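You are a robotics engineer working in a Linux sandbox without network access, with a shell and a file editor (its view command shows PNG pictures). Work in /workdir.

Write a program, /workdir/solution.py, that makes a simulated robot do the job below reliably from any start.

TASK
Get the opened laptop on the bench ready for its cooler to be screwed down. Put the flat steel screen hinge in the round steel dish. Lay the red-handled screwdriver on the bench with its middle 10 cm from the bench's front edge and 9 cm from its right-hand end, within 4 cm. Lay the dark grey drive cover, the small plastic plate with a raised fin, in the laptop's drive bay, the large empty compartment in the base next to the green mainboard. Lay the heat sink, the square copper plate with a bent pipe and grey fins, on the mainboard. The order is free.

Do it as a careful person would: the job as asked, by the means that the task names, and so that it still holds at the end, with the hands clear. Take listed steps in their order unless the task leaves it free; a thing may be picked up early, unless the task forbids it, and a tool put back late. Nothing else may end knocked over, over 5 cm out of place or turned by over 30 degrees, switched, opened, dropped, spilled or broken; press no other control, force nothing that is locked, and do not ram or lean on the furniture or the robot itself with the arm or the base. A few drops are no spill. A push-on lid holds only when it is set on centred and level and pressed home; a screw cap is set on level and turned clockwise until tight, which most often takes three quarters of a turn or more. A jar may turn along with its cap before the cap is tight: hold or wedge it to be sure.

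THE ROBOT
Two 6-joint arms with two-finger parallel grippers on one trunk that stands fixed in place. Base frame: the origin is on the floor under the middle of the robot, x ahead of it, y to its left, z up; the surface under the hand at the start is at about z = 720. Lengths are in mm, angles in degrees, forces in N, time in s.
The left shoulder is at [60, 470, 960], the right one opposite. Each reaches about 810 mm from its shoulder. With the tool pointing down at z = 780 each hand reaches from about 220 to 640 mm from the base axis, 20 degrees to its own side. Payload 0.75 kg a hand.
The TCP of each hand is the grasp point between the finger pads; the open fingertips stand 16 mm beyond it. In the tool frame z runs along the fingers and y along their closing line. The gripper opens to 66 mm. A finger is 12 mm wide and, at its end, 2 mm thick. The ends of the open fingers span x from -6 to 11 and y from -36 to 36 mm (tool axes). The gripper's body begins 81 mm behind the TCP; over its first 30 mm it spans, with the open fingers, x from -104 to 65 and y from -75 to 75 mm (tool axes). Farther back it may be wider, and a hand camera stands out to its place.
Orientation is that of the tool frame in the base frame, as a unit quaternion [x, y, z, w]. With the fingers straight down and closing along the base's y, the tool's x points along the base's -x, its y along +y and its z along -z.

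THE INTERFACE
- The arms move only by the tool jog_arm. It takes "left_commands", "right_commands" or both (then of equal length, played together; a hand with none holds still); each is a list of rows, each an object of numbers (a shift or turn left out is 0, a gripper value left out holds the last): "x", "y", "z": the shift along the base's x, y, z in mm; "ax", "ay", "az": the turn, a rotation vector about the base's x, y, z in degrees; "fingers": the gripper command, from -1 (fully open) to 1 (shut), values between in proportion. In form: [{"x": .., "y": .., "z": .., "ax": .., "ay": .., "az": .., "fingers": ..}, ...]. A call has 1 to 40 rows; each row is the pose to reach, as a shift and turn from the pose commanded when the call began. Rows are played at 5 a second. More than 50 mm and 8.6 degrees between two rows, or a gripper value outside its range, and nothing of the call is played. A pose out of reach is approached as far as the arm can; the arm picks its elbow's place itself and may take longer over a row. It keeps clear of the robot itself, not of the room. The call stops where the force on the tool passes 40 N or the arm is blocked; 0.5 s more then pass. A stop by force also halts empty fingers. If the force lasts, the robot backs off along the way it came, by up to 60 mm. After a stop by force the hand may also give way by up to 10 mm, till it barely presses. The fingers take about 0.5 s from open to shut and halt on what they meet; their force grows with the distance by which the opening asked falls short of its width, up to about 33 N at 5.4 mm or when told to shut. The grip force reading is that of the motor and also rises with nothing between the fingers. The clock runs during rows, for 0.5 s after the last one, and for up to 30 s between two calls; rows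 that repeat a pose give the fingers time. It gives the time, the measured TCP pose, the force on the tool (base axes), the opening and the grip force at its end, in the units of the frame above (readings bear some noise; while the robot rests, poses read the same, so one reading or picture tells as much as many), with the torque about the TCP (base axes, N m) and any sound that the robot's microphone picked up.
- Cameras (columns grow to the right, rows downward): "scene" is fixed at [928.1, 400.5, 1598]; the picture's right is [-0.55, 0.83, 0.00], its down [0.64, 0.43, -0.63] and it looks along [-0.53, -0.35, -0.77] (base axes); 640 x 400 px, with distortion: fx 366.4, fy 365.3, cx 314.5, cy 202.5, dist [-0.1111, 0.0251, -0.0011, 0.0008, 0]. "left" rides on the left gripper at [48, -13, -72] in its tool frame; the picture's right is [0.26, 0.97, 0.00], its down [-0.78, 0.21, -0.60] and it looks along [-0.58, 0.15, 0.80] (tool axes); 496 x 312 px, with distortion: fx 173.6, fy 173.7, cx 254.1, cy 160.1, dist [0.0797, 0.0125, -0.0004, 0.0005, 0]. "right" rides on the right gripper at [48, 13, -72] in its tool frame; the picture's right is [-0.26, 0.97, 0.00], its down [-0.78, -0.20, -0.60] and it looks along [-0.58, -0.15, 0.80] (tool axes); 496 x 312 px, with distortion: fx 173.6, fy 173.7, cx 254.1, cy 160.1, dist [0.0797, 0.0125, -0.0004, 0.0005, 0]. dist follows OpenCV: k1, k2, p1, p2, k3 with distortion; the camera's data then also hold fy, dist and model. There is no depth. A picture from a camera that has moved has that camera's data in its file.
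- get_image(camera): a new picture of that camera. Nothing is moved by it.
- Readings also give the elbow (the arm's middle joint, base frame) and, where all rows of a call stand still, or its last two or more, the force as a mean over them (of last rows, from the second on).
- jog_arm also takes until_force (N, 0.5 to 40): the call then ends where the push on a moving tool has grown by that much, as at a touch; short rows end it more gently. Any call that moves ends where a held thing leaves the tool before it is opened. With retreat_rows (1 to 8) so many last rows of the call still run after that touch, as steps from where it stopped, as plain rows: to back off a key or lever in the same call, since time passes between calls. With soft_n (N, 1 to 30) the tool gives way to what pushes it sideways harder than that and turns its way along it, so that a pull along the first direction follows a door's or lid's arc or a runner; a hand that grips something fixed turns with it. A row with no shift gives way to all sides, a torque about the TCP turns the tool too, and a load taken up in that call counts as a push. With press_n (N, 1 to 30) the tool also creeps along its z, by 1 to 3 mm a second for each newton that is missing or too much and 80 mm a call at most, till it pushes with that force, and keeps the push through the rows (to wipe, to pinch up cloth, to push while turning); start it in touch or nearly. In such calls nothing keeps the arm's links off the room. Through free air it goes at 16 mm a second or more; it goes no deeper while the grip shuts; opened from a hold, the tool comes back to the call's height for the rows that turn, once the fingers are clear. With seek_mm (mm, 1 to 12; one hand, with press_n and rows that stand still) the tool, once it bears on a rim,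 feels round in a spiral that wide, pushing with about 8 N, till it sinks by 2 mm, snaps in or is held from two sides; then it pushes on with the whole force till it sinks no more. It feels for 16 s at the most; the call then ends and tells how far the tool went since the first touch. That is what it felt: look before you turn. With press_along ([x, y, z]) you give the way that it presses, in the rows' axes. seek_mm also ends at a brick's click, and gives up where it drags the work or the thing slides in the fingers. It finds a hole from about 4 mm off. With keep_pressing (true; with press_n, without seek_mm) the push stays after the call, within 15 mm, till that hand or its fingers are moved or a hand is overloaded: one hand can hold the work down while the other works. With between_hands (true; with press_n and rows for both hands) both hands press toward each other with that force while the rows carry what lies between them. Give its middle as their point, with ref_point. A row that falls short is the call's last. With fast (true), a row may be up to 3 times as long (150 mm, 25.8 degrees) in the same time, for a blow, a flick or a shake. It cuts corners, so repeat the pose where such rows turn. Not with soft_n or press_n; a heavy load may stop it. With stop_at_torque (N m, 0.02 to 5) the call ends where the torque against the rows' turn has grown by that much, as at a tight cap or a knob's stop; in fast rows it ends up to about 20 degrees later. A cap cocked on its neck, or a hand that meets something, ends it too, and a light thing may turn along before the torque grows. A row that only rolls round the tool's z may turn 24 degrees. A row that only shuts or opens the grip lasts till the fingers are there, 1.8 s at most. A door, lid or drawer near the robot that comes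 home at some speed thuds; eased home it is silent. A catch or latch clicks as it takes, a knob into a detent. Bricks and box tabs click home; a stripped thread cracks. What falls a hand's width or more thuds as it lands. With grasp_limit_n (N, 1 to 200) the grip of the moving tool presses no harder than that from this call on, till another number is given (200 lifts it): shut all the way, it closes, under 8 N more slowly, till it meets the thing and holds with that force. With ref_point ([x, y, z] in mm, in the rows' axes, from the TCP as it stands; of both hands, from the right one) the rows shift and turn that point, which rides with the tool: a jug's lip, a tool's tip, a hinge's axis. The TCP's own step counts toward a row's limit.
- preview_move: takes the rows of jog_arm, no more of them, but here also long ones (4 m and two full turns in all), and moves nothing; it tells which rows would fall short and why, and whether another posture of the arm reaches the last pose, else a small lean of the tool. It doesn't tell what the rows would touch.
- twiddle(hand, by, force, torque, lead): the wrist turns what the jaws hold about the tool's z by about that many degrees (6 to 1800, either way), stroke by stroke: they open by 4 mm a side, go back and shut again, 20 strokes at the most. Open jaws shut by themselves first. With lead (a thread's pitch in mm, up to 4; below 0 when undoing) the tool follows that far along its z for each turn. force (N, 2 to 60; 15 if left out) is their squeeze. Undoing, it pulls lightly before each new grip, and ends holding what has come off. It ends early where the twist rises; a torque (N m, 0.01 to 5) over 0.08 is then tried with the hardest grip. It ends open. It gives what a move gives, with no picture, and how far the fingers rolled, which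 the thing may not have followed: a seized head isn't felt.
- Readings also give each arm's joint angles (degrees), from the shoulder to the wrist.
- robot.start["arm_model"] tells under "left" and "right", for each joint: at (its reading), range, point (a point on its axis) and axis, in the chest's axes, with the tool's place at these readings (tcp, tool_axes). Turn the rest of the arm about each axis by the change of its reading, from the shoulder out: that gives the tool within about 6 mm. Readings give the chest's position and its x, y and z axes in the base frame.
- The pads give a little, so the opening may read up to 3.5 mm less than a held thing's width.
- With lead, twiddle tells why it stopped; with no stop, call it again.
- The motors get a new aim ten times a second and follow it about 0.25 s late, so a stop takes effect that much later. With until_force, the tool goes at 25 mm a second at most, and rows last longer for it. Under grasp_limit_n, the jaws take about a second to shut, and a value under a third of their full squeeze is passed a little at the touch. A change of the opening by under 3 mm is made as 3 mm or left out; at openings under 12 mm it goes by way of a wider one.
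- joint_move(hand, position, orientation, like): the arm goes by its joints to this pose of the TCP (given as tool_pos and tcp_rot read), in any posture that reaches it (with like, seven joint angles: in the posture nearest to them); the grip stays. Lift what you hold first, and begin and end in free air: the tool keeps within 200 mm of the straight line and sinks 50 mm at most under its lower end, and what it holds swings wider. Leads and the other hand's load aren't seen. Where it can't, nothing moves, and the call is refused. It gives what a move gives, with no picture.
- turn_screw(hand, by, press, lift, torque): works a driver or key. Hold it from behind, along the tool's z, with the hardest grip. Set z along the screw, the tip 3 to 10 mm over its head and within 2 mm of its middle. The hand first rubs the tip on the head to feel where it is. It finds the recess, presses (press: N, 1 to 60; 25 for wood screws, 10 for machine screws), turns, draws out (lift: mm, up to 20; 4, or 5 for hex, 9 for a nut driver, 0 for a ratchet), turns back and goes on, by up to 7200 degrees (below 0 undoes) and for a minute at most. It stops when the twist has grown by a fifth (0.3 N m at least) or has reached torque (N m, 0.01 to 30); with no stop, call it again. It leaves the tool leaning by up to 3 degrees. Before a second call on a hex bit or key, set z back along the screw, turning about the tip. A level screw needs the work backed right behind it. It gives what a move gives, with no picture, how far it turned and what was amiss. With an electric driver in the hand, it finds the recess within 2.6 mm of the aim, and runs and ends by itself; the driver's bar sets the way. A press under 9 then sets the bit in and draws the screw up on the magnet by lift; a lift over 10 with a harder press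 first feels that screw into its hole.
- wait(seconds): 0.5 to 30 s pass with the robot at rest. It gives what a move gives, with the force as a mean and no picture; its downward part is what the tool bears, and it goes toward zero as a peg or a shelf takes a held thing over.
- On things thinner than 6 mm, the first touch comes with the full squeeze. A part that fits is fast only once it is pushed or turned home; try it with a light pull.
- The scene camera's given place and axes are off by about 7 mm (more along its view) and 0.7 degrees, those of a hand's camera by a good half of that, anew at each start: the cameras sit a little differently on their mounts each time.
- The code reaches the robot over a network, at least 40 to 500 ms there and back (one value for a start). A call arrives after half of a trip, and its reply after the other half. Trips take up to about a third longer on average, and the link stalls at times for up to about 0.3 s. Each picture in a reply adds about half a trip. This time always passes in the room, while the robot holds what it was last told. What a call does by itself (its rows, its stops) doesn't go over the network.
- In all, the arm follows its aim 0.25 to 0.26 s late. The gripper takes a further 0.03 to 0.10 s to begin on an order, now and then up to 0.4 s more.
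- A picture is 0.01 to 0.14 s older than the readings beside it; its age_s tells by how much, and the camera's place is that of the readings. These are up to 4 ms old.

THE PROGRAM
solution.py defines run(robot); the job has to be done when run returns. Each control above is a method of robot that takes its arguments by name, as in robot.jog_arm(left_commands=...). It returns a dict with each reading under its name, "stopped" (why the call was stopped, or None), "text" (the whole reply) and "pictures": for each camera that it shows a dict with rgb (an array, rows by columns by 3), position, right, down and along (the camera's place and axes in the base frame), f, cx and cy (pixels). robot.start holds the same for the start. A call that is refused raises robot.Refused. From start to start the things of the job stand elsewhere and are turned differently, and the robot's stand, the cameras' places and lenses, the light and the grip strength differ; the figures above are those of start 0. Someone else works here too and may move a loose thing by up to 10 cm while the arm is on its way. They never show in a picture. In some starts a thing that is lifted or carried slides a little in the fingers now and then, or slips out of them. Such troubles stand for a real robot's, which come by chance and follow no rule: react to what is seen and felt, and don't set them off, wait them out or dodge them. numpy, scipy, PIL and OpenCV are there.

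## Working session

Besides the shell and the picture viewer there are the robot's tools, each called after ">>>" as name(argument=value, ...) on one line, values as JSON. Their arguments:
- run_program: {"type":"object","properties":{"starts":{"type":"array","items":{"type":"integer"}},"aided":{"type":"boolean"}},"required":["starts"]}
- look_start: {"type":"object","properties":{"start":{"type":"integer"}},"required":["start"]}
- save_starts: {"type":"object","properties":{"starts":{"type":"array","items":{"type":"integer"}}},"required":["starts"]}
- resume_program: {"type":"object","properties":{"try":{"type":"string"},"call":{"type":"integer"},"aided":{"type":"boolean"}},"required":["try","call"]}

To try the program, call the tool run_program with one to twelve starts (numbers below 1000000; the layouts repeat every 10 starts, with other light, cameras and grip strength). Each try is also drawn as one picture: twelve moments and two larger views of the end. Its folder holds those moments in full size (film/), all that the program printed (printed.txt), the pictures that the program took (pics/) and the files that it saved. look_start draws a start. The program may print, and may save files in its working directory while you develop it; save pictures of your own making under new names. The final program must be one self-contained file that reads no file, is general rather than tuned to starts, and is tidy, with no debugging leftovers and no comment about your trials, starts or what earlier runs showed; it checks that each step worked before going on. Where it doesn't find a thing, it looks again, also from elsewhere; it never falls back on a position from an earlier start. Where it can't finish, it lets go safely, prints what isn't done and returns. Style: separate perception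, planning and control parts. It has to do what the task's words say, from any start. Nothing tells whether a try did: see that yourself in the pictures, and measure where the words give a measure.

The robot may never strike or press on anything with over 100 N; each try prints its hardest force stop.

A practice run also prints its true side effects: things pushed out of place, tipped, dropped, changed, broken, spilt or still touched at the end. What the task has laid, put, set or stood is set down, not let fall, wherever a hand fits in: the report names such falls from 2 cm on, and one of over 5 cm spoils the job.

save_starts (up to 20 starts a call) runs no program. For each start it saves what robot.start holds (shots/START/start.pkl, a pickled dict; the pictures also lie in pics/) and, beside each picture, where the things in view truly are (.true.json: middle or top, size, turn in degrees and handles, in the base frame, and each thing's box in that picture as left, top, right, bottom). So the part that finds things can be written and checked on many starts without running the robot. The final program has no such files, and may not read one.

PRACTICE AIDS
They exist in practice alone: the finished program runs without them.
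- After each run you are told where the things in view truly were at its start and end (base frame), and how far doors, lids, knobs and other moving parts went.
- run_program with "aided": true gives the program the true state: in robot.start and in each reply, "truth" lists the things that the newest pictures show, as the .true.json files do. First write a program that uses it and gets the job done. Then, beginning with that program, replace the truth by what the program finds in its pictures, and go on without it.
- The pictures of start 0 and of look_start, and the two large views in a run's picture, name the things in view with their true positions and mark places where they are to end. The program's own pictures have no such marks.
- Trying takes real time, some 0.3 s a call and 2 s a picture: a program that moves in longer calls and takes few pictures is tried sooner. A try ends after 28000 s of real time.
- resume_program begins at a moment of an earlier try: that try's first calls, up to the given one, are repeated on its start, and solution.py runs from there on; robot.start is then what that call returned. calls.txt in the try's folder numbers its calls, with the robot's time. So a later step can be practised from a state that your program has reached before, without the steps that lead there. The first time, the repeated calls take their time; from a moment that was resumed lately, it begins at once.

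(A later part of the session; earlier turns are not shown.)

>>> run_program(starts=[123,124,132,135,136,137,141,148], aided=true)

```text
start 123: the program ran to its end; ended at 395 s after 193 calls; force stops 0; side effects: none; picture: runs/026_start123/film.png
truly, at the start (base frame, mm): steel screen hinge middle [415.0, -55.0, 739.0], turned -90.0 degrees; screw dish middle [464.0, -213.0, 741.0], turned -158.0 degrees; red screwdriver middle [646.0, -194.0, 729.0], turned -173.0 degrees; repair bench top [688.0, 383.0, 720.0], turned -90.0 degrees; grey drive cover middle [609.0, 319.0, 733.0], turned 52.0 degrees; laptop drive bay top [483.0, 168.0, 723.0], turned -90.0 degrees; copper heat sink middle [438.0, 363.0, 725.0], turned -87.0 degrees; green mainboard middle [474.0, 18.0, 734.0], turned -90.0 degrees; opened laptop middle [501.0, 70.0, 731.0], turned -90.0 degrees; silver fan rotor middle [582.0, 13.0, 743.0], turned to 0.0 degrees (shut 0.0, open 360.0); silver blower fan middle [588.0, 13.0, 742.0], turned -76.0 degrees; laptop screen lid middle [691.0, 69.0, 835.0], turned to 124.0 degrees (shut 0.0, open 124.0)
truly, at the end (base frame, mm): screw dish middle [464.0, -213.0, 741.0], turned -158.0 degrees; red screwdriver middle [433.0, -341.0, 728.0], turned 166.0 degrees; repair bench top [688.0, 383.0, 720.0], turned -90.0 degrees; grey drive cover middle [479.0, 173.0, 735.0], turned 89.0 degrees; laptop drive bay top [483.0, 168.0, 723.0], turned -90.0 degrees; copper heat sink middle [477.0, 4.0, 742.0], turned 47.0 degrees; green mainboard middle [474.0, 18.0, 734.0], turned -90.0 degrees
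truly, parts that move: silver fan rotor turns from 0 (shut) to 360 (open) degrees: 0 at the start, 0 to 0 on the way, 0 at the end; laptop screen lid turns from 0 (shut) to 124 (open) degrees: 124 at the start, 124 to 124 on the way, 124 at the end; mainboard start button slides from 0 (shut) to 1 (open) mm: -0 at the start, -0 to -0 on the way, -0 at the end
All four things are at their places.
calls 194 pics 63 cpu 88

start 124: the program ran to its end; ended at 299 s after 149 calls; force stops 0; side effects: none; picture: runs/026_start124/film.png
truly, at the start (base frame, mm): steel screen hinge middle [365.0, -55.0, 739.0], turned -90.0 degrees; screw dish middle [381.0, -199.0, 741.0], turned -94.0 degrees; red screwdriver middle [577.0, -259.0, 729.0], turned 95.0 degrees; repair bench top [638.0, 384.0, 720.0], turned -90.0 degrees; grey drive cover middle [559.0, 309.0, 733.0], turned -88.0 degrees; laptop drive bay top [433.0, 168.0, 723.0], turned -90.0 degrees; copper heat sink middle [383.0, 446.0, 725.0], turned 2.0 degrees; green mainboard middle [424.0, 18.0, 734.0], turned -90.0 degrees; opened laptop middle [451.0, 70.0, 731.0], turned -90.0 degrees; laptop screen lid middle [641.0, 70.0, 835.0], turned to 124.0 degrees (shut 0.0, open 124.0); silver fan rotor middle [532.0, 13.0, 743.0], turned to 0.0 degrees (shut 0.0, open 360.0); silver blower fan middle [538.0, 13.0, 742.0], turned -76.0 degrees; white antenna wire middle [694.0, 254.0, 721.0]
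truly, at the end (base frame, mm): steel screen hinge middle [382.0, -202.0, 737.0], turned -119.0 degrees; screw dish middle [381.0, -199.0, 741.0], turned -94.0 degrees; red screwdriver middle [375.0, -350.0, 728.0], turned 150.0 degrees; grey drive cover middle [440.0, 167.0, 735.0], turned -89.0 degrees; laptop drive bay top [433.0, 168.0, 723.0], turned -90.0 degrees; copper heat sink middle [427.0, 6.0, 742.0], turned 47.0 degrees; green mainboard middle [424.0, 18.0, 734.0], turned -90.0 degrees
truly, parts that move: laptop screen lid turns from 0 (shut) to 124 (open) degrees: 124 at the start, 124 to 124 on the way, 124 at the end; silver fan rotor turns from 0 (shut) to 360 (open) degrees: 0 at the start, 0 to 0 on the way, 0 at the end; mainboard start button slides from 0 (shut) to 1 (open) mm: -0 at the start, -0 to -0 on the way, -0 at the end; grey fan rotor turns from 0 (shut) to 360 (open) degrees: 0 at the start, 0 to 0 on the way, 0 at the end
All four things are at their places.
calls 150 pics 45 cpu 72

start 132: the program ran to its end; ended at 419 s after 178 calls; force stops 0; side effects: none; picture: runs/026_start132/film.png
truly, at the start (base frame, mm): steel screen hinge middle [315.0, -55.0, 739.0], turned -90.0 degrees; screw dish middle [290.0, -262.0, 741.0], turned 14.0 degrees; red screwdriver middle [585.0, -194.0, 729.0], turned -67.0 degrees; repair bench top [588.0, 383.0, 720.0], turned -90.0 degrees; grey drive cover middle [475.0, 379.0, 733.0], turned 175.0 degrees; laptop drive bay top [383.0, 168.0, 723.0], turned -90.0 degrees; copper heat sink middle [319.0, 482.0, 725.0], turned 45.0 degrees; green mainboard middle [374.0, 18.0, 734.0], turned -90.0 degrees; opened laptop middle [401.0, 70.0, 731.0], turned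 -90.0 degrees; laptop screen lid middle [591.0, 69.0, 835.0], turned to 124.0 degrees (shut 0.0, open 124.0); silver fan rotor middle [482.0, 13.0, 743.0], turned to 0.0 degrees (shut 0.0, open 360.0); silver blower fan middle [488.0, 13.0, 742.0], turned -76.0 degrees; white antenna wire middle [644.0, 254.0, 721.0]
truly, at the end (base frame, mm): steel screen hinge middle [293.0, -260.0, 737.0], turned -120.0 degrees; screw dish middle [290.0, -262.0, 741.0], turned 14.0 degrees; red screwdriver middle [338.0, -363.0, 728.0], turned -1.0 degrees; grey drive cover middle [373.0, 175.0, 735.0], turned 89.0 degrees; laptop drive bay top [383.0, 168.0, 723.0], turned -90.0 degrees; copper heat sink middle [378.0, 4.0, 742.0], turned 47.0 degrees; green mainboard middle [374.0, 18.0, 734.0], turned -90.0 degrees; white ribbon cable middle [582.0, -381.0, 721.0], its own corners [[548.0, -367.0, 720.0], [609.0, -405.0, 720.0], [616.0, -395.0, 720.0], [555.0, -357.0, 720.0]], 100% lying open
truly, parts that move: laptop screen lid turns from 0 (shut) to 124 (open) degrees: 124 at the start, 124 to 124 on the way, 124 at the end; silver fan rotor turns from 0 (shut) to 360 (open) degrees: 0 at the start, 0 to 0 on the way, 0 at the end; mainboard start button slides from 0 (shut) to 1 (open) mm: -0 at the start, -0 to -0 on the way, -0 at the end; grey fan rotor turns from 0 (shut) to 360 (open) degrees: 0 at the start, 0 to 0 on the way, 0 at the end
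heat sink: the left hand stopped in row 8 (left hand): the held thing left the tool; the commanded pose is now the measured one
All four things are at their places.
calls 179 pics 52 cpu 73

start 135: the program ran to its end; ended at 352 s after 152 calls; force stops 0; side effects: none; picture: runs/026_start135/film.png
truly, at the start (base frame, mm): steel screen hinge middle [415.0, -5.0, 739.0], turned -90.0 degrees; screw dish middle [395.0, -149.0, 741.0], turned 9.0 degrees; red screwdriver middle [612.0, -137.0, 729.0], turned -108.0 degrees; repair bench top [688.0, 433.0, 720.0], turned -90.0 degrees; grey drive cover middle [569.0, 501.0, 733.0], turned -176.0 degrees; laptop drive bay top [483.0, 218.0, 723.0], turned -90.0 degrees; copper heat sink middle [434.0, 377.0, 725.0], turned 1.0 degrees; green mainboard middle [474.0, 68.0, 734.0], turned -90.0 degrees; silver fan rotor middle [582.0, 63.0, 743.0], turned to 0.0 degrees (shut 0.0, open 360.0); opened laptop middle [501.0, 120.0, 731.0], turned -90.0 degrees; silver blower fan middle [588.0, 63.0, 742.0], turned -76.0 degrees; laptop screen lid middle [691.0, 119.0, 835.0], turned to 124.0 degrees (shut 0.0, open 124.0)
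truly, at the end (base frame, mm): steel screen hinge middle [396.0, -149.0, 737.0], turned -120.0 degrees; screw dish middle [395.0, -149.0, 741.0], turned 9.0 degrees; red screwdriver middle [424.0, -300.0, 728.0], turned -44.0 degrees; repair bench top [688.0, 433.0, 720.0], turned -90.0 degrees; grey drive cover middle [477.0, 222.0, 735.0], turned 90.0 degrees; laptop drive bay top [483.0, 218.0, 723.0], turned -90.0 degrees; copper heat sink middle [479.0, 52.0, 742.0], turned 48.0 degrees; green mainboard middle [474.0, 68.0, 734.0], turned -90.0 degrees
truly, parts that move: silver fan rotor turns from 0 (shut) to 360 (open) degrees: 0 at the start, 0 to 0 on the way, 0 at the end; laptop screen lid turns from 0 (shut) to 124 (open) degrees: 124 at the start, 124 to 124.1 on the way, 124.1 at the end; mainboard start button slides from 0 (shut) to 1 (open) mm: -0 at the start, -0 to -0 on the way, -0 at the end; grey fan rotor turns from 0 (shut) to 360 (open) degrees: 0 at the start, 0 to 0 on the way, 0 at the end
All four things are at their places.
calls 153 pics 45 cpu 68

start 136: the program ran to its end; ended at 381 s after 178 calls; force stops 0; side effects: none; picture: runs/026_start136/film.png
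truly, at the start (base frame, mm): steel screen hinge middle [415.0, -5.0, 739.0], turned -90.0 degrees; screw dish middle [379.0, -138.0, 741.0], turned 1.0 degrees; red screwdriver middle [625.0, -137.0, 729.0], turned -131.0 degrees; repair bench top [688.0, 433.0, 720.0], turned -90.0 degrees; grey drive cover middle [595.0, 478.0, 733.0], turned 111.0 degrees; laptop drive bay top [483.0, 218.0, 723.0], turned -90.0 degrees; copper heat sink middle [389.0, 477.0, 725.0], turned -77.0 degrees; green mainboard middle [474.0, 68.0, 734.0], turned -90.0 degrees; opened laptop middle [501.0, 120.0, 731.0], turned -90.0 degrees; silver fan rotor middle [582.0, 63.0, 743.0], turned to 0.0 degrees (shut 0.0, open 360.0); laptop screen lid middle [691.0, 119.0, 835.0], turned to 124.0 degrees (shut 0.0, open 124.0); silver blower fan middle [588.0, 63.0, 742.0], turned -76.0 degrees
truly, at the end (base frame, mm): steel screen hinge middle [382.0, -137.0, 737.0], turned -120.0 degrees; screw dish middle [379.0, -138.0, 741.0], turned 1.0 degrees; red screwdriver middle [425.0, -298.0, 728.0], turned -90.0 degrees; grey drive cover middle [480.0, 222.0, 735.0], turned 89.0 degrees; laptop drive bay top [483.0, 218.0, 723.0], turned -90.0 degrees; copper heat sink middle [480.0, 51.0, 742.0], turned 48.0 degrees; green mainboard middle [474.0, 67.0, 734.0], turned -90.0 degrees
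truly, parts that move: silver fan rotor turns from 0 (shut) to 360 (open) degrees: 0 at the start, 0 to 0 on the way, 0 at the end; laptop screen lid turns from 0 (shut) to 124 (open) degrees: 124 at the start, 124 to 124.2 on the way, 124.2 at the end; mainboard start button slides from 0 (shut) to 1 (open) mm: -0 at the start, -0 to -0 on the way, -0 at the end; grey fan rotor turns from 0 (shut) to 360 (open) degrees: 0 at the start, 0 to 0 on the way, 0 at the end
drive cover: the left hand stopped in row 1 (left hand): the held thing left the tool; the commanded pose is now the measured one
All four things are at their places.
calls 179 pics 52 cpu 75

start 137: the program ran to its end; ended at 372 s after 185 calls; force stops 0; side effects: none; picture: runs/026_start137/film.png
truly, at the start (base frame, mm): steel screen hinge middle [415.0, -55.0, 739.0], turned -90.0 degrees; screw dish middle [451.0, -325.0, 741.0], turned 168.0 degrees; red screwdriver middle [620.0, -251.0, 729.0], turned 64.0 degrees; repair bench top [688.0, 383.0, 720.0], turned -90.0 degrees; grey drive cover middle [617.0, 388.0, 733.0], turned -137.0 degrees; laptop drive bay top [483.0, 168.0, 723.0], turned -90.0 degrees; copper heat sink middle [400.0, 407.0, 725.0], turned -62.0 degrees; green mainboard middle [474.0, 18.0, 734.0], turned -90.0 degrees; opened laptop middle [501.0, 70.0, 731.0], turned -90.0 degrees; laptop screen lid middle [691.0, 69.0, 835.0], turned to 124.0 degrees (shut 0.0, open 124.0); silver fan rotor middle [582.0, 13.0, 743.0], turned to 0.0 degrees (shut 0.0, open 360.0); silver blower fan middle [588.0, 13.0, 742.0], turned -76.0 degrees
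truly, at the end (base frame, mm): steel screen hinge middle [454.0, -307.0, 737.0], turned -150.0 degrees; screw dish middle [459.0, -305.0, 741.0], turned 170.0 degrees; red screwdriver middle [417.0, -369.0, 728.0], turned 165.0 degrees; repair bench top [688.0, 383.0, 720.0], turned -90.0 degrees; grey drive cover middle [494.0, 168.0, 735.0], turned -90.0 degrees; laptop drive bay top [483.0, 168.0, 723.0], turned -90.0 degrees; copper heat sink middle [481.0, 5.0, 742.0], turned 46.0 degrees; green mainboard middle [474.0, 18.0, 734.0], turned -90.0 degrees
truly, parts that move: laptop screen lid turns from 0 (shut) to 124 (open) degrees: 124 at the start, 124 to 124 on the way, 124 at the end; silver fan rotor turns from 0 (shut) to 360 (open) degrees: 0 at the start, 0 to 0 on the way, 0 at the end; mainboard start button slides from 0 (shut) to 1 (open) mm: -0 at the start, -0 to -0 on the way, -0 at the end; grey fan rotor turns from 0 (shut) to 360 (open) degrees: 0 at the start, 0 to 0 on the way, 0 at the end
All four things are at their places.
calls 186 pics 51 cpu 71

start 141: the program ran to its end; ended at 351 s after 189 calls; force stops 0; side effects: none; picture: runs/026_start141/film.png
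truly, at the start (base frame, mm): steel screen hinge middle [365.0, -55.0, 739.0], turned -90.0 degrees; screw dish middle [383.0, -329.0, 741.0], turned -164.0 degrees; red screwdriver middle [558.0, -172.0, 729.0], turned -38.0 degrees; repair bench top [638.0, 383.0, 720.0], turned -90.0 degrees; grey drive cover middle [567.0, 423.0, 733.0], turned -107.0 degrees; laptop drive bay top [433.0, 168.0, 723.0], turned -90.0 degrees; copper heat sink middle [407.0, 355.0, 725.0], turned 102.0 degrees; green mainboard middle [424.0, 18.0, 734.0], turned -90.0 degrees; opened laptop middle [451.0, 70.0, 731.0], turned -90.0 degrees; laptop screen lid middle [641.0, 69.0, 835.0], turned to 124.0 degrees (shut 0.0, open 124.0); silver fan rotor middle [532.0, 13.0, 743.0], turned to 0.0 degrees (shut 0.0, open 360.0); silver blower fan middle [538.0, 13.0, 742.0], turned -76.0 degrees; white antenna wire middle [694.0, 254.0, 721.0]
truly, at the end (base frame, mm): steel screen hinge middle [387.0, -288.0, 737.0], turned -146.0 degrees; screw dish middle [383.0, -286.0, 741.0], turned -163.0 degrees; red screwdriver middle [376.0, -369.0, 728.0], turned -14.0 degrees; repair bench top [638.0, 383.0, 720.0], turned -90.0 degrees; grey drive cover middle [440.0, 163.0, 735.0], turned -91.0 degrees; laptop drive bay top [433.0, 168.0, 723.0], turned -90.0 degrees; copper heat sink middle [428.0, 2.0, 742.0], turned 47.0 degrees; green mainboard middle [424.0, 18.0, 734.0], turned -90.0 degrees
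truly, parts that move: laptop screen lid turns from 0 (shut) to 124 (open) degrees: 124 at the start, 124 to 124 on the way, 124 at the end; silver fan rotor turns from 0 (shut) to 360 (open) degrees: 0 at the start, 0 to 0 on the way, 0 at the end; mainboard start button slides from 0 (shut) to 1 (open) mm: -0 at the start, -0 to -0 on the way, -0 at the end
All four things are at their places.
calls 190 pics 51 cpu 73

start 148: the program ran to its end; ended at 443 s after 197 calls; force stops 0; side effects: none; picture: runs/026_start148/film.png
truly, at the start (base frame, mm): steel screen hinge middle [365.0, -5.0, 739.0], turned -90.0 degrees; screw dish middle [377.0, -192.0, 741.0], turned -93.0 degrees; red screwdriver middle [538.0, -124.0, 729.0], turned -38.0 degrees; repair bench top [638.0, 434.0, 720.0], turned -90.0 degrees; grey drive cover middle [469.0, 505.0, 733.0], turned -148.0 degrees; laptop drive bay top [433.0, 218.0, 723.0], turned -90.0 degrees; copper heat sink middle [416.0, 371.0, 725.0], turned -90.0 degrees; green mainboard middle [424.0, 68.0, 734.0], turned -90.0 degrees; laptop screen lid middle [641.0, 120.0, 835.0], turned to 124.0 degrees (shut 0.0, open 124.0); opened laptop middle [451.0, 120.0, 731.0], turned -90.0 degrees; silver fan rotor middle [532.0, 63.0, 743.0], turned to 0.0 degrees (shut 0.0, open 360.0); silver blower fan middle [538.0, 63.0, 742.0], turned -76.0 degrees
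truly, at the end (base frame, mm): steel screen hinge middle [378.0, -191.0, 737.0], turned -120.0 degrees; screw dish middle [377.0, -192.0, 741.0], turned -93.0 degrees; red screwdriver middle [377.0, -298.0, 728.0], turned -19.0 degrees; repair bench top [638.0, 434.0, 720.0], turned -90.0 degrees; grey drive cover middle [426.0, 223.0, 735.0], turned 91.0 degrees; laptop drive bay top [433.0, 218.0, 723.0], turned -90.0 degrees; copper heat sink middle [424.0, 58.0, 742.0], turned 48.0 degrees; green mainboard middle [424.0, 68.0, 734.0], turned -90.0 degrees
truly, parts that move: laptop screen lid turns from 0 (shut) to 124 (open) degrees: 124 at the start, 124 to 124.4 on the way, 124.4 at the end; silver fan rotor turns from 0 (shut) to 360 (open) degrees: 0 at the start, 0 to 0 on the way, 0 at the end; mainboard start button slides from 0 (shut) to 1 (open) mm: -0 at the start, -0 to -0 on the way, -0 at the end; grey fan rotor turns from 0 (shut) to 360 (open) degrees: 0 at the start, 0 to 0 on the way, 0 at the end
All four things are at their places.
calls 198 pics 64 cpu 88
```

```bash
cd /workdir; ls; wc -l src/*; cat dev/build.py; cat dev/tt.py
```

```text
__pycache__
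dev
pics
runs
shots
solution.py
src
src_v22
start0
   25 src/00_head.py
  225 src/10_geometry.py
   41 src/20_shapes.py
  173 src/21_things.py
   48 src/22_room.py
  127 src/30_picture.py
  113 src/31_board.py
  243 src/32_outline.py
   70 src/33_calib.py
   33 src/34_bench.py
  172 src/35_eyes.py
  163 src/50_plan.py
  125 src/51_tasks.py
  149 src/60_arm.py
  336 src/70_job.py
 2043 total
import glob,sys
def source(extra=(),upto='99'):
    return ''.join(open(f).read() for f in sorted(glob.glob('/workdir/src/*.py')) if f.split('/')[-1][:2]<=upto)+''.join(open(f).read() for f in extra)
if __name__=='__main__':
    open('/workdir/solution.py','w').write(source(sys.argv[1:]).rstrip()+'\n')
# truth changes over time: tt.py run
import pickle,sys,numpy as np
LOG,EV=pickle.load(open(f'/workdir/runs/{sys.argv[1]}/log.pkl','rb'))
last={}
for i,d in enumerate(LOG):
    for t in d.get('truth') or []:
        c=t.get('centre') or t.get('top'); 
        if c is None: continue
        s=(tuple(c),round(t.get('yaw',0)),t.get('tilt'))
        p=last.get(t['name'])
        if p is not None and (np.abs(np.subtract(s[0],p[1][0])).max()>0.9 or abs(s[1]-p[1][1])>1): print(i,f'(since {p[0]})',t['name'],s,t.get('foot_top_z'))
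        last[t['name']]=(i,s)
```

```bash
cd /workdir; cat src/00_head.py src/10_geometry.py src/20_shapes.py src/21_things.py src/22_room.py
```

```text
"""Get the opened laptop ready for its cooler.

The hinge goes into the dish, the screwdriver to its place near the bench's corner, the drive
cover into the drive bay and the heat sink onto the mainboard.

Parts of this file: geometry, shapes of the things, perception, planning, control, the job.
Lengths are in mm and angles in degrees; a pose is a 4 x 4 matrix in the base frame.
"""
import copy
from contextlib import suppress
from dataclasses import astuple, dataclass, replace
from functools import cache, cached_property
from typing import NamedTuple

import cv2
import numpy as np
from scipy.optimize import least_squares
from scipy.spatial.transform import Rotation

HANDS = ("left", "right")
BENCH_Z = 720.0
HOVER = 50.0  # how high over its grasp or goal the hand stops to look
FINGER_GAP = 9.0  # the room on each side of a thing between the fingers that go round it


# ======================================================================================
# Geometry
# ======================================================================================

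def pose(position=(0, 0, 0), turn=(0, 0, 0)):
    """The pose with this position and rotation vector; rows of them give as many poses."""
    position, turn = np.broadcast_arrays(position, turn)
    result = np.tile(np.eye(4), turn.shape[:-1] + (1, 1))
    result[..., :3, :3] = Rotation.from_rotvec(np.radians(turn)).as_matrix()
    result[..., :3, 3] = position
    return result


def flat_pose(x, y, yaw, z=BENCH_Z):
    return pose((x, y, z), (0, 0, yaw))


def shifted(base, shift):
    """The pose moved along the base's axes."""
    return pose(shift) @ base


def raised(base, height):
    return shifted(base, (0, 0, height))


def levelled(frame, z):
    """The pose laid flat at this height."""
    return flat_pose(*frame[:2, 3], yaw_of(frame), z)


def apart(first, second):
    """How far two poses are from each other, seen from above."""
    return norm(first[..., :2, 3] - second[..., :2, 3])


def is_near(first, second):
    return apart(first, second) < 10 and abs(yaw_of(inverse(first) @ second)) < 10


def tilt_of(frame):
    return np.degrees(np.arccos(np.clip(frame[2, 2], -1, 1)))


def inverse(poses):
    return np.linalg.inv(poses)


def transform(frame, points):
    """The points in the base frame; with many frames, one set of points for each."""
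    origin = frame[:3, 3] if frame.ndim == 2 else frame[:, None, :3, 3]
    return np.asarray(points, float) @ np.swapaxes(frame[..., :3, :3], -1, -2) + origin


def turn_of(poses):
    return Rotation.from_matrix(poses[..., :3, :3]).as_rotvec(degrees=True)


def yaw_of(frame):
    return np.degrees(np.arctan2(frame[1, 0], frame[0, 0]))


def wrap(angle, period=360.0):
    return (angle + period / 2) % period - period / 2


def norm(vectors):
    return np.linalg.norm(vectors, axis=-1)


def at_height(points, z):
    """Points of the plane as points in space."""
    points = np.asarray(points, float)
    return np.concatenate([points, np.broadcast_to(z, points.shape[:-1])[..., None]], -1)


def tool_down(position, yaw=0.0, lean=0.0, roll=0.0):
    """A tool pose with the fingers down; lean tips them away from the hand's camera."""
    about_x, about_y, about_z = (np.multiply.outer(angle, axis)
                                 for angle, axis in zip((roll, 180 - lean, yaw), np.eye(3)))
    return pose(position, about_z) @ pose(turn=about_x) @ pose(turn=about_y)


class Chain:
    """The kinematics of one arm, for many postures at once."""

    MOVING = [0, 1, 3, 4, 5, 6]

    def __init__(self, model, chest):
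        self.home = np.array(model["at"])[self.MOVING]
        self.limits = np.array(model["range"])[self.MOVING]
        self.points = np.array(model["point"])[self.MOVING] + chest
        axes = np.array(model["axis"])[self.MOVING]
        self.axes = axes / norm(axes)[:, None]
        self.cross = np.cross(np.eye(3), self.axes[:, None])
        self.tool = pose(np.add(model["tcp"], chest))
        self.tool[:3, :3] = Rotation.from_matrix(np.transpose(model["tool_axes"])).as_matrix()

    def links(self, joints):
        """The tool's poses, and a point and the direction of each joint's axis."""
        angles = np.radians(np.atleast_2d(joints) - self.home)[..., None, None]
        steps = np.zeros(angles.shape[:2] + (4, 4))
        turns = (np.eye(3) + np.sin(angles) * self.cross
                 + (1 - np.cos(angles)) * (self.cross @ self.cross))
        steps[..., :3, :3] = turns
        steps[..., :3, 3] = self.points - (turns @ self.points[..., None])[..., 0]
        steps[..., 3, 3] = 1
        for joint in range(1, 6):
            steps[:, joint] = steps[:, joint - 1] @ steps[:, joint]
        points = (steps[..., :3, :3] @ self.points[..., None])[..., 0] + steps[..., :3, 3]
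        axes = (steps[..., :3, :3] @ self.axes[..., None])[..., 0]
        return steps[:, 5] @ self.tool, points, axes

    def forward(self, joints):
        tools = self.links(joints)[0]
        return tools[0] if np.ndim(joints) == 1 else tools

    def solve(self, targets, seed, free=np.ones(6, bool), lever=200.0):
        """The joint angles nearest to the seed for these poses, and what they miss them by.

        Only the free joints move; a turn counts as much as the shift it makes at the lever's end.
        """
        targets = np.reshape(targets, (-1, 4, 4))
        joints = np.broadcast_to(seed, (len(targets), 6)).astype(float)
        for _ in range(25):
            tools, points, axes = self.links(joints)
            twist = np.radians(turn_of(targets @ inverse(tools)))
            error = np.hstack([targets[:, :3, 3] - tools[:, :3, 3], lever * twist])
            if norm(error).max() < 0.01:
                break
            rates = np.concatenate([np.cross(axes, tools[:, None, :3, 3] - points), lever * axes], 2)
            rates *= free[:, None]
            normal = rates @ rates.transpose(0, 2, 1) + 20 * np.eye(6)
            step = np.degrees(np.linalg.solve(normal, rates @ error[..., None])[..., 0])
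            joints = joints + step / np.maximum(1, np.abs(step).max(1, keepdims=True) / 25)
        return joints, norm(error)

    def posture(self, targets):
        """The same, in the arm's usual posture with the elbow up and the fingers down."""
        targets = np.reshape(targets, (-1, 4, 4))
        seeds = np.tile(self.home, (len(targets), 1))
        bearings = [np.degrees(np.arctan2(*(place - self.points[0]).T[1::-1]))
                    for place in (targets[:, :3, 3], self.tool[:3, 3])]
        seeds[:, 0] += (bearings[0] - bearings[1]) * np.sign(self.axes[0, 2])
        turn = targets @ inverse(self.forward(seeds))
        seeds[:, 5] += np.degrees(np.arctan2(turn[:, 1, 0], turn[:, 0, 0])) * np.sign(self.axes[5, 2])
        joints, misses = self.solve(targets, seeds)
        return wrap(joints), misses

    def line(self, start, end, step):
        """Postures on the way: the TCP goes straight and eases in, the hand turns with the joints."""
        first, last = self.forward([start, end])[:, :3, 3]
        count = max(int(1.25 * max(norm(last - first) / step, np.abs(end - start).max() / 7)) + 1, 4)
        shares = np.arange(1, count + 1)[:, None] / count
        shares = (shares + np.sin(shares * np.pi / 2) ** 2) / 2
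        seeds = start + shares * (end - start)
        poses = self.forward(seeds)
        poses[:, :3, 3] = first + shares * (last - first)
        return self.solve(poses, seeds)[0]


def combinations(*choices):
    """For each of the choices, its value in every combination of them."""
    return [grid.ravel() for grid in np.meshgrid(*choices)]


def convex_order(points):
    """The indices of the corners of these points' hull in the plane, anticlockwise."""
    return cv2.convexHull(np.float32(points), returnPoints=False)[:, 0]


def rectangle(x, y, size_x, size_y):
    return np.array([(-1, -1), (1, -1), (1, 1), (-1, 1)]) * (size_x / 2, size_y / 2) + (x, y)


def circle(radius, count=24):
    angles = np.linspace(0, 2 * np.pi, count, endpoint=False)
    return radius * np.stack([np.cos(angles), np.sin(angles)], -1)


def plane_grid(frame, half_x, half_y, step):
    """Points on the frame's xy plane: rows follow its x and columns its y."""
    xs, ys = (np.arange(-int(half / step), int(half / step) + 1) * step for half in (half_x, half_y))
    return transform(frame, at_height(np.stack(np.meshgrid(xs, ys, indexing="ij"), -1), 0.0))


def prism(outline, bottom, top):
    return np.vstack([at_height(outline, bottom), at_height(outline, top)])


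def rod(start, end, radius, end_radius=None):
    """A round bar that is not upright."""
    side = np.cross(np.subtract(end, start), (0, 0, 1))
    up = np.cross(side, np.subtract(end, start))
    ring = circle(1, 8) @ np.array([side / norm(side), up / norm(up)])
    return np.vstack([start + radius * ring, end + (end_radius or radius) * ring])


@dataclass
class Block:
    """A box about its frame's origin, with its sides pushed out by the rounding."""
    frame: np.ndarray
    size: tuple
    rounding: float = 0.0

    def on(self, base):
        return Block(base @ self.frame, self.size, self.rounding)

    @property
    def corners(self):
        x, y, z = self.size
        return transform(self.frame, prism(rectangle(0, 0, x, y), -z / 2, z / 2))

    def beside(self, points):
        """The distance from the sides alone; below zero over, under or in the block."""
        beyond = np.abs(transform(inverse(self.frame), points)[..., :2]) - np.divide(self.size[:2], 2)
        return norm(np.maximum(beyond, 0)) + np.minimum(beyond.max(-1), 0) - self.rounding

    def distance(self, points, hollow=False):
        """The distance from the block; if it is hollow, from its thin side walls."""
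        flat = np.abs(self.beside(points)) if hollow else self.beside(points)
        up = np.abs((points - self.frame[:3, 3]) @ self.frame[:3, 2]) - self.size[2] / 2
        return np.hypot(np.maximum(flat, 0), np.maximum(up, 0)) + np.minimum(np.maximum(flat, up), 0)


# ======================================================================================
# Shapes of the things
# ======================================================================================

# The laptop's frame lies on the bench under the middle of its base, x towards the screen.
LAPTOP_BASE = Block(pose((0, 0, 12)), (251, 340, 24))
LAPTOP_LID = Block(pose((190, 0, 110), (0, 34, 0)), (14, 344, 228))
BAY = Block(pose((-18, 98, 13)), (96, 116, 20))
START_BUTTON = Block(pose((55, -19, 18)), (14, 14, 8))
BOARD_Z, BAY_Z = 15.5, 3.0
BOARD_OUTLINE = np.array([
    (68, 61), (64.2, -30), (57, -87.5), (47.5, -95), (43.5, -107.5), (47.5, -121.2), (57.5, -128),
    (58.2, -148.2), (25, -149.5), (24.5, -163), (14, -163), (14, -153), (-105, -153), (-105, -163),
    (-121, -163), (-121, -54), (-56.2, -50.8), (-39.5, -31.2), (-38, 29), (30.5, 29.5), (32, 40),
    (41.2, 42), (43, 61)])
SOCKET_OUTLINE = np.array([
    (4.7, -88), (4.7, -140), (-4.7, -140), (-8.8, -134.2), (-26.5, -134.2), (-30.5, -140),
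    (-40, -140), (-40, -88), (-30.5, -88), (-26.5, -94.2), (-8.8, -94.2), (-4.7, -88)])
SOCKET_WINDOW = (-17.9, -113.9, 22.2, 24.5)
STEEL_STRIP = (90, 50.6, 42, 161)
# Landmarks: x, y and height above the board, and for the dark patches their size.
DARK_PATCHES = np.array([
    (38.6, -9.7, 0.2, 12, 12), (3.5, 8, 0.3, 14.5, 14), (-23.8, -11.9, 0.5, 6, 20),
    (-25.6, -38.5, 0.3, 6, 6), (-40.7, -58, 0.2, 7, 18), (20.5, -30, 0.2, 6.5, 5),
    (46.7, -66.1, 0, 6, 6), (36.7, -138, -0.5, 7, 7), (50.8, -142.3, -0.7, 5.5, 5.5),
    (-44.4, -132.1, 0, 8, 6), (-77.7, -70, 0.3, 8.5, 9), (-95.4, -139.9, 0, 10, 9),
    (56.4, 32.2, 0.3, 6, 6), (91.2, 121.5, 1.3, 9.5, 10), (104.8, 67.8, 0.6, 3.5, 8.5),
    (73.9, 56.5, 0.7, 2.5, 7.5)])
COPPER_RINGS = np.array([
    (49.4, 50.2, 0.2), (-50.7, -84, -0.2), (-113.9, -59.9, 0.1), (-111.6, -155.8, -0.6)])
SCREW_BOSSES = np.array([
    (38.2, 163.3, -1.2), (48.4, 105.5, -1.8), (-110.2, 147.2, -0.6), (-110, 82.1, -1.1),
    (-114.2, 24.2, -1.6)])
SOCKET_HOLES = np.array([
    (-0.2, -88, 0.7), (-0.2, -139.9, 0.4), (-35.5, -88, 0.8), (-35.5, -140, 0.4)])

# The bench's frame lies at its front right corner; behind its front strip it is not free.
BENCH_FIXTURES = (Block(pose((381, 16, 90)), (40, 40, 180)), Block(pose((383, 881, 90)), (40, 40, 180)),
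                  Block(pose((545, 745, 35)), (310, 290, 70)))
ROBOT_SLAB = Block(pose((0, 0, 813)), (370, 1220, 42))

class Tint(NamedTuple):
    """How much each step across a part's outline counts, and the limits of its colour."""
    redder: float = 0.0
    darker: float = 0.0
    brighter: float = 0.0
    bluer: float = 0.0
    least_red: float = -9.0
    most_red: float = 9.0
    lightest: float = -9.0
    darkest: float = 9.0
    least_blue: float = -30.0
    most_blue: float = 30.0


RED, COPPER = Tint(redder=0.7, least_red=0.6), Tint(redder=2, brighter=0.7, least_red=0.25)
DARK, GREY = Tint(darker=1), Tint(redder=1, darker=1.5, lightest=0.3)
NEUTRAL = Tint(least_red=-0.4, most_red=0.6, darkest=2.6, least_blue=-2.8, most_blue=1.5)
STEEL = Tint(darker=2, brighter=2, least_red=-0.4, darkest=2)
PLASTIC = NEUTRAL._replace(darker=1.3, bluer=0.9, lightest=0.2, darkest=3.5, least_blue=-0.5, most_blue=1.8)
PALE_LEAF = NEUTRAL._replace(darker=1.2, brighter=1.2, bluer=-1.2, least_blue=-1.4, most_blue=0.7)
WARM_LEAF = NEUTRAL._replace(brighter=0.8, bluer=-1.2, most_blue=-0.5)
BARREL = NEUTRAL._replace(darker=1, bluer=-0.8, lightest=0.6, darkest=9, least_blue=-5, most_blue=0)


@dataclass
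class Part:
    """A convex body, its tint, and how much its outline counts."""
    corners: np.ndarray
    tint: Tint
    weight: float = 1.0


@dataclass
class Grip:
    """Where the fingertips go in a thing's frame, the tool's yaw, and the thing's width there.

    On letting go the fingers open by the gap on each side. Finesse tells how badly the grip
    bears a tool that is rolled or twisted.
    """
    point: tuple
    yaw: float
    width: float
    gap: float = FINGER_GAP
    is_round: bool = False
    finesse: float = 1.0
    cost: float = 0.0

    @property
    def loose(self):
        return self.width + 2 * self.gap


@dataclass(eq=False)
class Thing:
    """Parts in a frame that lies under the thing's middle, and what helps to find them.

    Luck is what a match of the outline gains by chance among the laptop's parts. Grain is the step
    of a search, which tries tilts up to the steepest, and a hand's camera looks from the viewing
    distance. The window is a patch that shows where its outlines overlap, as a floor does through a
    rim. The face is a grid of points of one even tone. The underside is a second look.
    """
    name: str
    parts: list
    grips: tuple = ()
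    luck: float = 0.0
    grain: float = 3.0
    viewing: float = 220.0
    steepest: int = 30
    window: tuple = ()
    face: np.ndarray = None
    underside: "Thing" = None
    is_round: bool = False

    @property
    def looks(self):
        return (self, self.underside) if self.underside else (self,)

    @cached_property
    def corners(self):
        return np.vstack([part.corners for part in self.parts])

    def bodies(self, place):
        return [transform(place, part.corners) for part in self.parts]

    @cached_property
    def block(self):
        low, high = self.corners.min(0), self.corners.max(0)
        if self.is_round:
            return Block(pose((low + high) / 2), (0, 0, high[2]), high[0])
        return Block(pose((low + high) / 2), tuple(high - low))


def hinge():
    warm_leaf = ([(32.7, 15), (21.7, -22.4), (10.8, -12.7), (13.6, 1.2), (17.6, 6.5), (27.3, 14.4)],
                 [(17.6, 6.5), (13.6, 1.2), (4.8, 3.8), (5.8, 7.3)])
    pale_leaf = ([(-0.1, 21.8), (-0.1, 11.3), (-12.9, 9.6), (-19.5, 16.5), (-13.9, 21.8)],
                 [(-12.9, 9.6), (-14.8, -1.8), (-25.8, -1.8), (-27.9, 8.5), (-19.5, 16.5)],
                 [(-19.5, 16.5), (-21, 8.5), (-32.9, 8.5), (-32.9, 16.5)])
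    parts = [Part(rod((2.8, 22.2, 3.6), (2.8, 12, 3.6), 3.1), BARREL, 4),
             Part(rod((2.8, 12, 3.6), (2.8, 4.1, 3.6), 1.8), PALE_LEAF),
             *(Part(prism(piece, 0.5, 1.7), WARM_LEAF) for piece in warm_leaf),
             *(Part(prism(piece, 0.5, 1.7), PALE_LEAF) for piece in pale_leaf)]
    thing = Thing("hinge", parts, (Grip((2, 13.1, 2), 0, 18.3, finesse=3),), luck=0.08, grain=1.5,
                  viewing=175, steepest=70)
    over = pose((5.6, 0, 7.2), (0, 180, 0))
    turned = [replace(part, corners=transform(over, part.corners)) for part in parts]
    return replace(thing, underside=replace(thing, parts=turned))


def drive_cover():
    foot, flange = rectangle(-8.8, -31, 81.3, 3), rectangle(6, -28.3, 88, 8.5)
    parts = [Part(prism(rectangle(-8.8, 0, 81.3, 65), 0, 2.5), PLASTIC),
             Part(np.vstack([at_height(foot, 0), prism(flange, 23, 26)]), PLASTIC)]
    face = plane_grid(pose((-9, 0, 2.5)), 35, 25, 5)
    grips = tuple(Grip((x, -28.3, 11), 0, 8.5, cost=cost) for x, cost in ((-3, 0), (-33, 6), (22, 6)))
    return Thing("drive cover", parts, grips, face=face)


def heat_sink():
    bends = at_height([(-9, -34), (21, -33.5), (34, -31), (42, -25.5), (46.5, -15), (48.5, 3)], 3.5)
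    parts = [Part(prism(rectangle(-31.5, -34.5, 45, 45), 0, 5), COPPER),
             Part(prism(rectangle(49, 30, 28, 54), 0, 12), GREY)]
    parts += [Part(rod(start, end, 3.2), COPPER) for start, end in zip(bends, bends[1:])]
    grips = (Grip((49, 14, 1.5), 90, 28), Grip((-22, -34.5, -1), 0, 45, cost=15),
             Grip((15, -33.5, -1), 0, 6.4, is_round=True, cost=15))
    return Thing("heat sink", parts, grips)


def screwdriver():
    sections = [(0.5, 6), (6, 7.5), (18, 5.3), (32, 9.3), (66, 9.3), (73, 5)]
    parts = [Part(rod((x0, 0, 9.3), (x1, 0, 9.3), r0, r1), RED)
             for (x0, r0), (x1, r1) in zip(sections, sections[1:])]
    parts.append(Part(rod((-72, 0, 8), (0.5, 0, 9), 2), DARK))
    grips = tuple(Grip((x, 0, 0.5), 0, width, gap=5, is_round=True, cost=cost)
                  for x, width, cost in ((40, 18, 0), (60, 18, 8), (12, 13, 15), (-25, 4, 35)))
    return Thing("screwdriver", parts, grips)


DISH_FLOOR = 14.5


def screw_dish():
    def ring(radius, z):
        return at_height(circle(radius, 36), z)

    bowl = Part(np.vstack([ring(52, 0), ring(65, DISH_FLOOR), ring(74.5, 42)]), STEEL)
    window = [Part(ring(62.5, DISH_FLOOR), STEEL), Part(ring(70, 42), STEEL)]
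    grips = tuple(Grip((x, y, 31), np.degrees(np.arctan2(y, x)) + 90, 5) for x, y in circle(71, 12))
    return Thing("dish", [bowl], grips, viewing=250, window=window, is_round=True)


HINGE, COVER, SINK, SCREWDRIVER, DISH = hinge(), drive_cover(), heat_sink(), screwdriver(), screw_dish()

# A finger in the tool's frame, with y counted from its pad.
FINGER = np.array([(-2.3, 0, 16), (-2.3, 2.7, 16), (7.3, 0, 16), (7.3, 2.7, 16), (-29.3, 7.5, -58),
                   (-17.3, 34.8, -58), (24.3, 7.5, -58), (22.3, 34.8, -58)])
KNUCKLE = rod((21.9, 6.6, -51.4), (21.9, 47.8, -51.4), 7)
FINGERTIP = np.array([2.5, 0, 16])
FULL_OPENING = 66.0


def both_fingers(part, opening):
    return [(part + (0, opening / 2, 0)) * (1, side, 1) for side in (-1, 1)]


# Balls that cover the hand: the middle in the tool's frame, the radius, and the finger it rides on.
HAND_BALLS = np.array([
    (2.5, 2, 11, 5.5, 1), (1.5, 5, 0, 9, 1), (1, 9, -14, 13, 1), (0, 14, -32, 19, 1), (-2, 22, -55, 27, 1),
    (-1, 20, -87, 33, 0), (-14, 55, -90, 23, 0), (12, 55, -90, 23, 0), (50, 13, -80, 21, 0), (-60, 0, -115, 32, 0),
    (-92, 0, -115, 32, 0), (0, 0, -125, 36, 0), (0, 0, -165, 36, 0), (0, 0, -205, 40, 0)])
HAND_BALLS = np.unique(np.vstack([HAND_BALLS, HAND_BALLS * (1, -1, 1, 1, -1)]), axis=0)


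class Room:
    """Where the laptop, the bench and the loose things are, as far as that is known."""

    def __init__(self, laptop):
        self.laptop, self.bench, self.dish_home, self.places = laptop, None, None, {}

    def heights(self, points, thing=None):
        """How high over the bench a thing lies whose middle is over these points."""
        heights = np.where(BAY.on(self.laptop).beside(points) < 0, BAY_Z,
                           BOARD_Z * (LAPTOP_BASE.on(self.laptop).beside(points) < 0))
        if thing is DISH or DISH not in self.places:
            return heights
        return np.where(DISH.block.on(self.places[DISH]).beside(points) < -12, DISH_FLOOR, heights)

    def laid(self, thing, place):
        """The thing's pose, lying flat on what is under this one."""
        return levelled(place, BENCH_Z + self.heights(place[:3, 3], thing))

    def is_on_laptop(self, place):
        return LAPTOP_BASE.on(self.laptop).beside(place[:3, 3]) < 0

    def is_askew(self, thing):
        return tilt_of(self.places[thing]) > 0.01

    def may_lie(self, thing, points):
        """Tells over which points a thing's middle can be."""
        possible = np.ones(points.shape[:-1], bool)
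        if self.bench is not None:
            possible = transform(inverse(self.bench), points)[..., :2].min(-1) > 0
        return possible & (LAPTOP_BASE.on(self.laptop).beside(points) > 50) if thing is DISH else possible

    def fixed_blocks(self):
        """What the hands must never touch."""
        fixtures = [] if self.bench is None else [block.on(self.bench) for block in BENCH_FIXTURES]
        return [ROBOT_SLAB, LAPTOP_LID.on(self.laptop), START_BUTTON.on(self.laptop), *fixtures]

    def distances(self, points, without=None, hollow=False):
        """How far points are from the fixed blocks, and from the low things but for one.

        If hollow, only the walls of the dish, the laptop's base and its bay count.
        """
        blocks = {thing: thing.block.on(place) for thing, place in self.places.items() if thing is not without}
        low = [block.distance(points, hollow and thing is DISH) for thing, block in blocks.items()]
        low += [block.on(self.laptop).distance(points, hollow) for block in (LAPTOP_BASE, BAY)]
        fixed = [block.distance(points) for block in self.fixed_blocks()]
        return np.array([np.min(fixed, 0), np.min(low, 0)])
```

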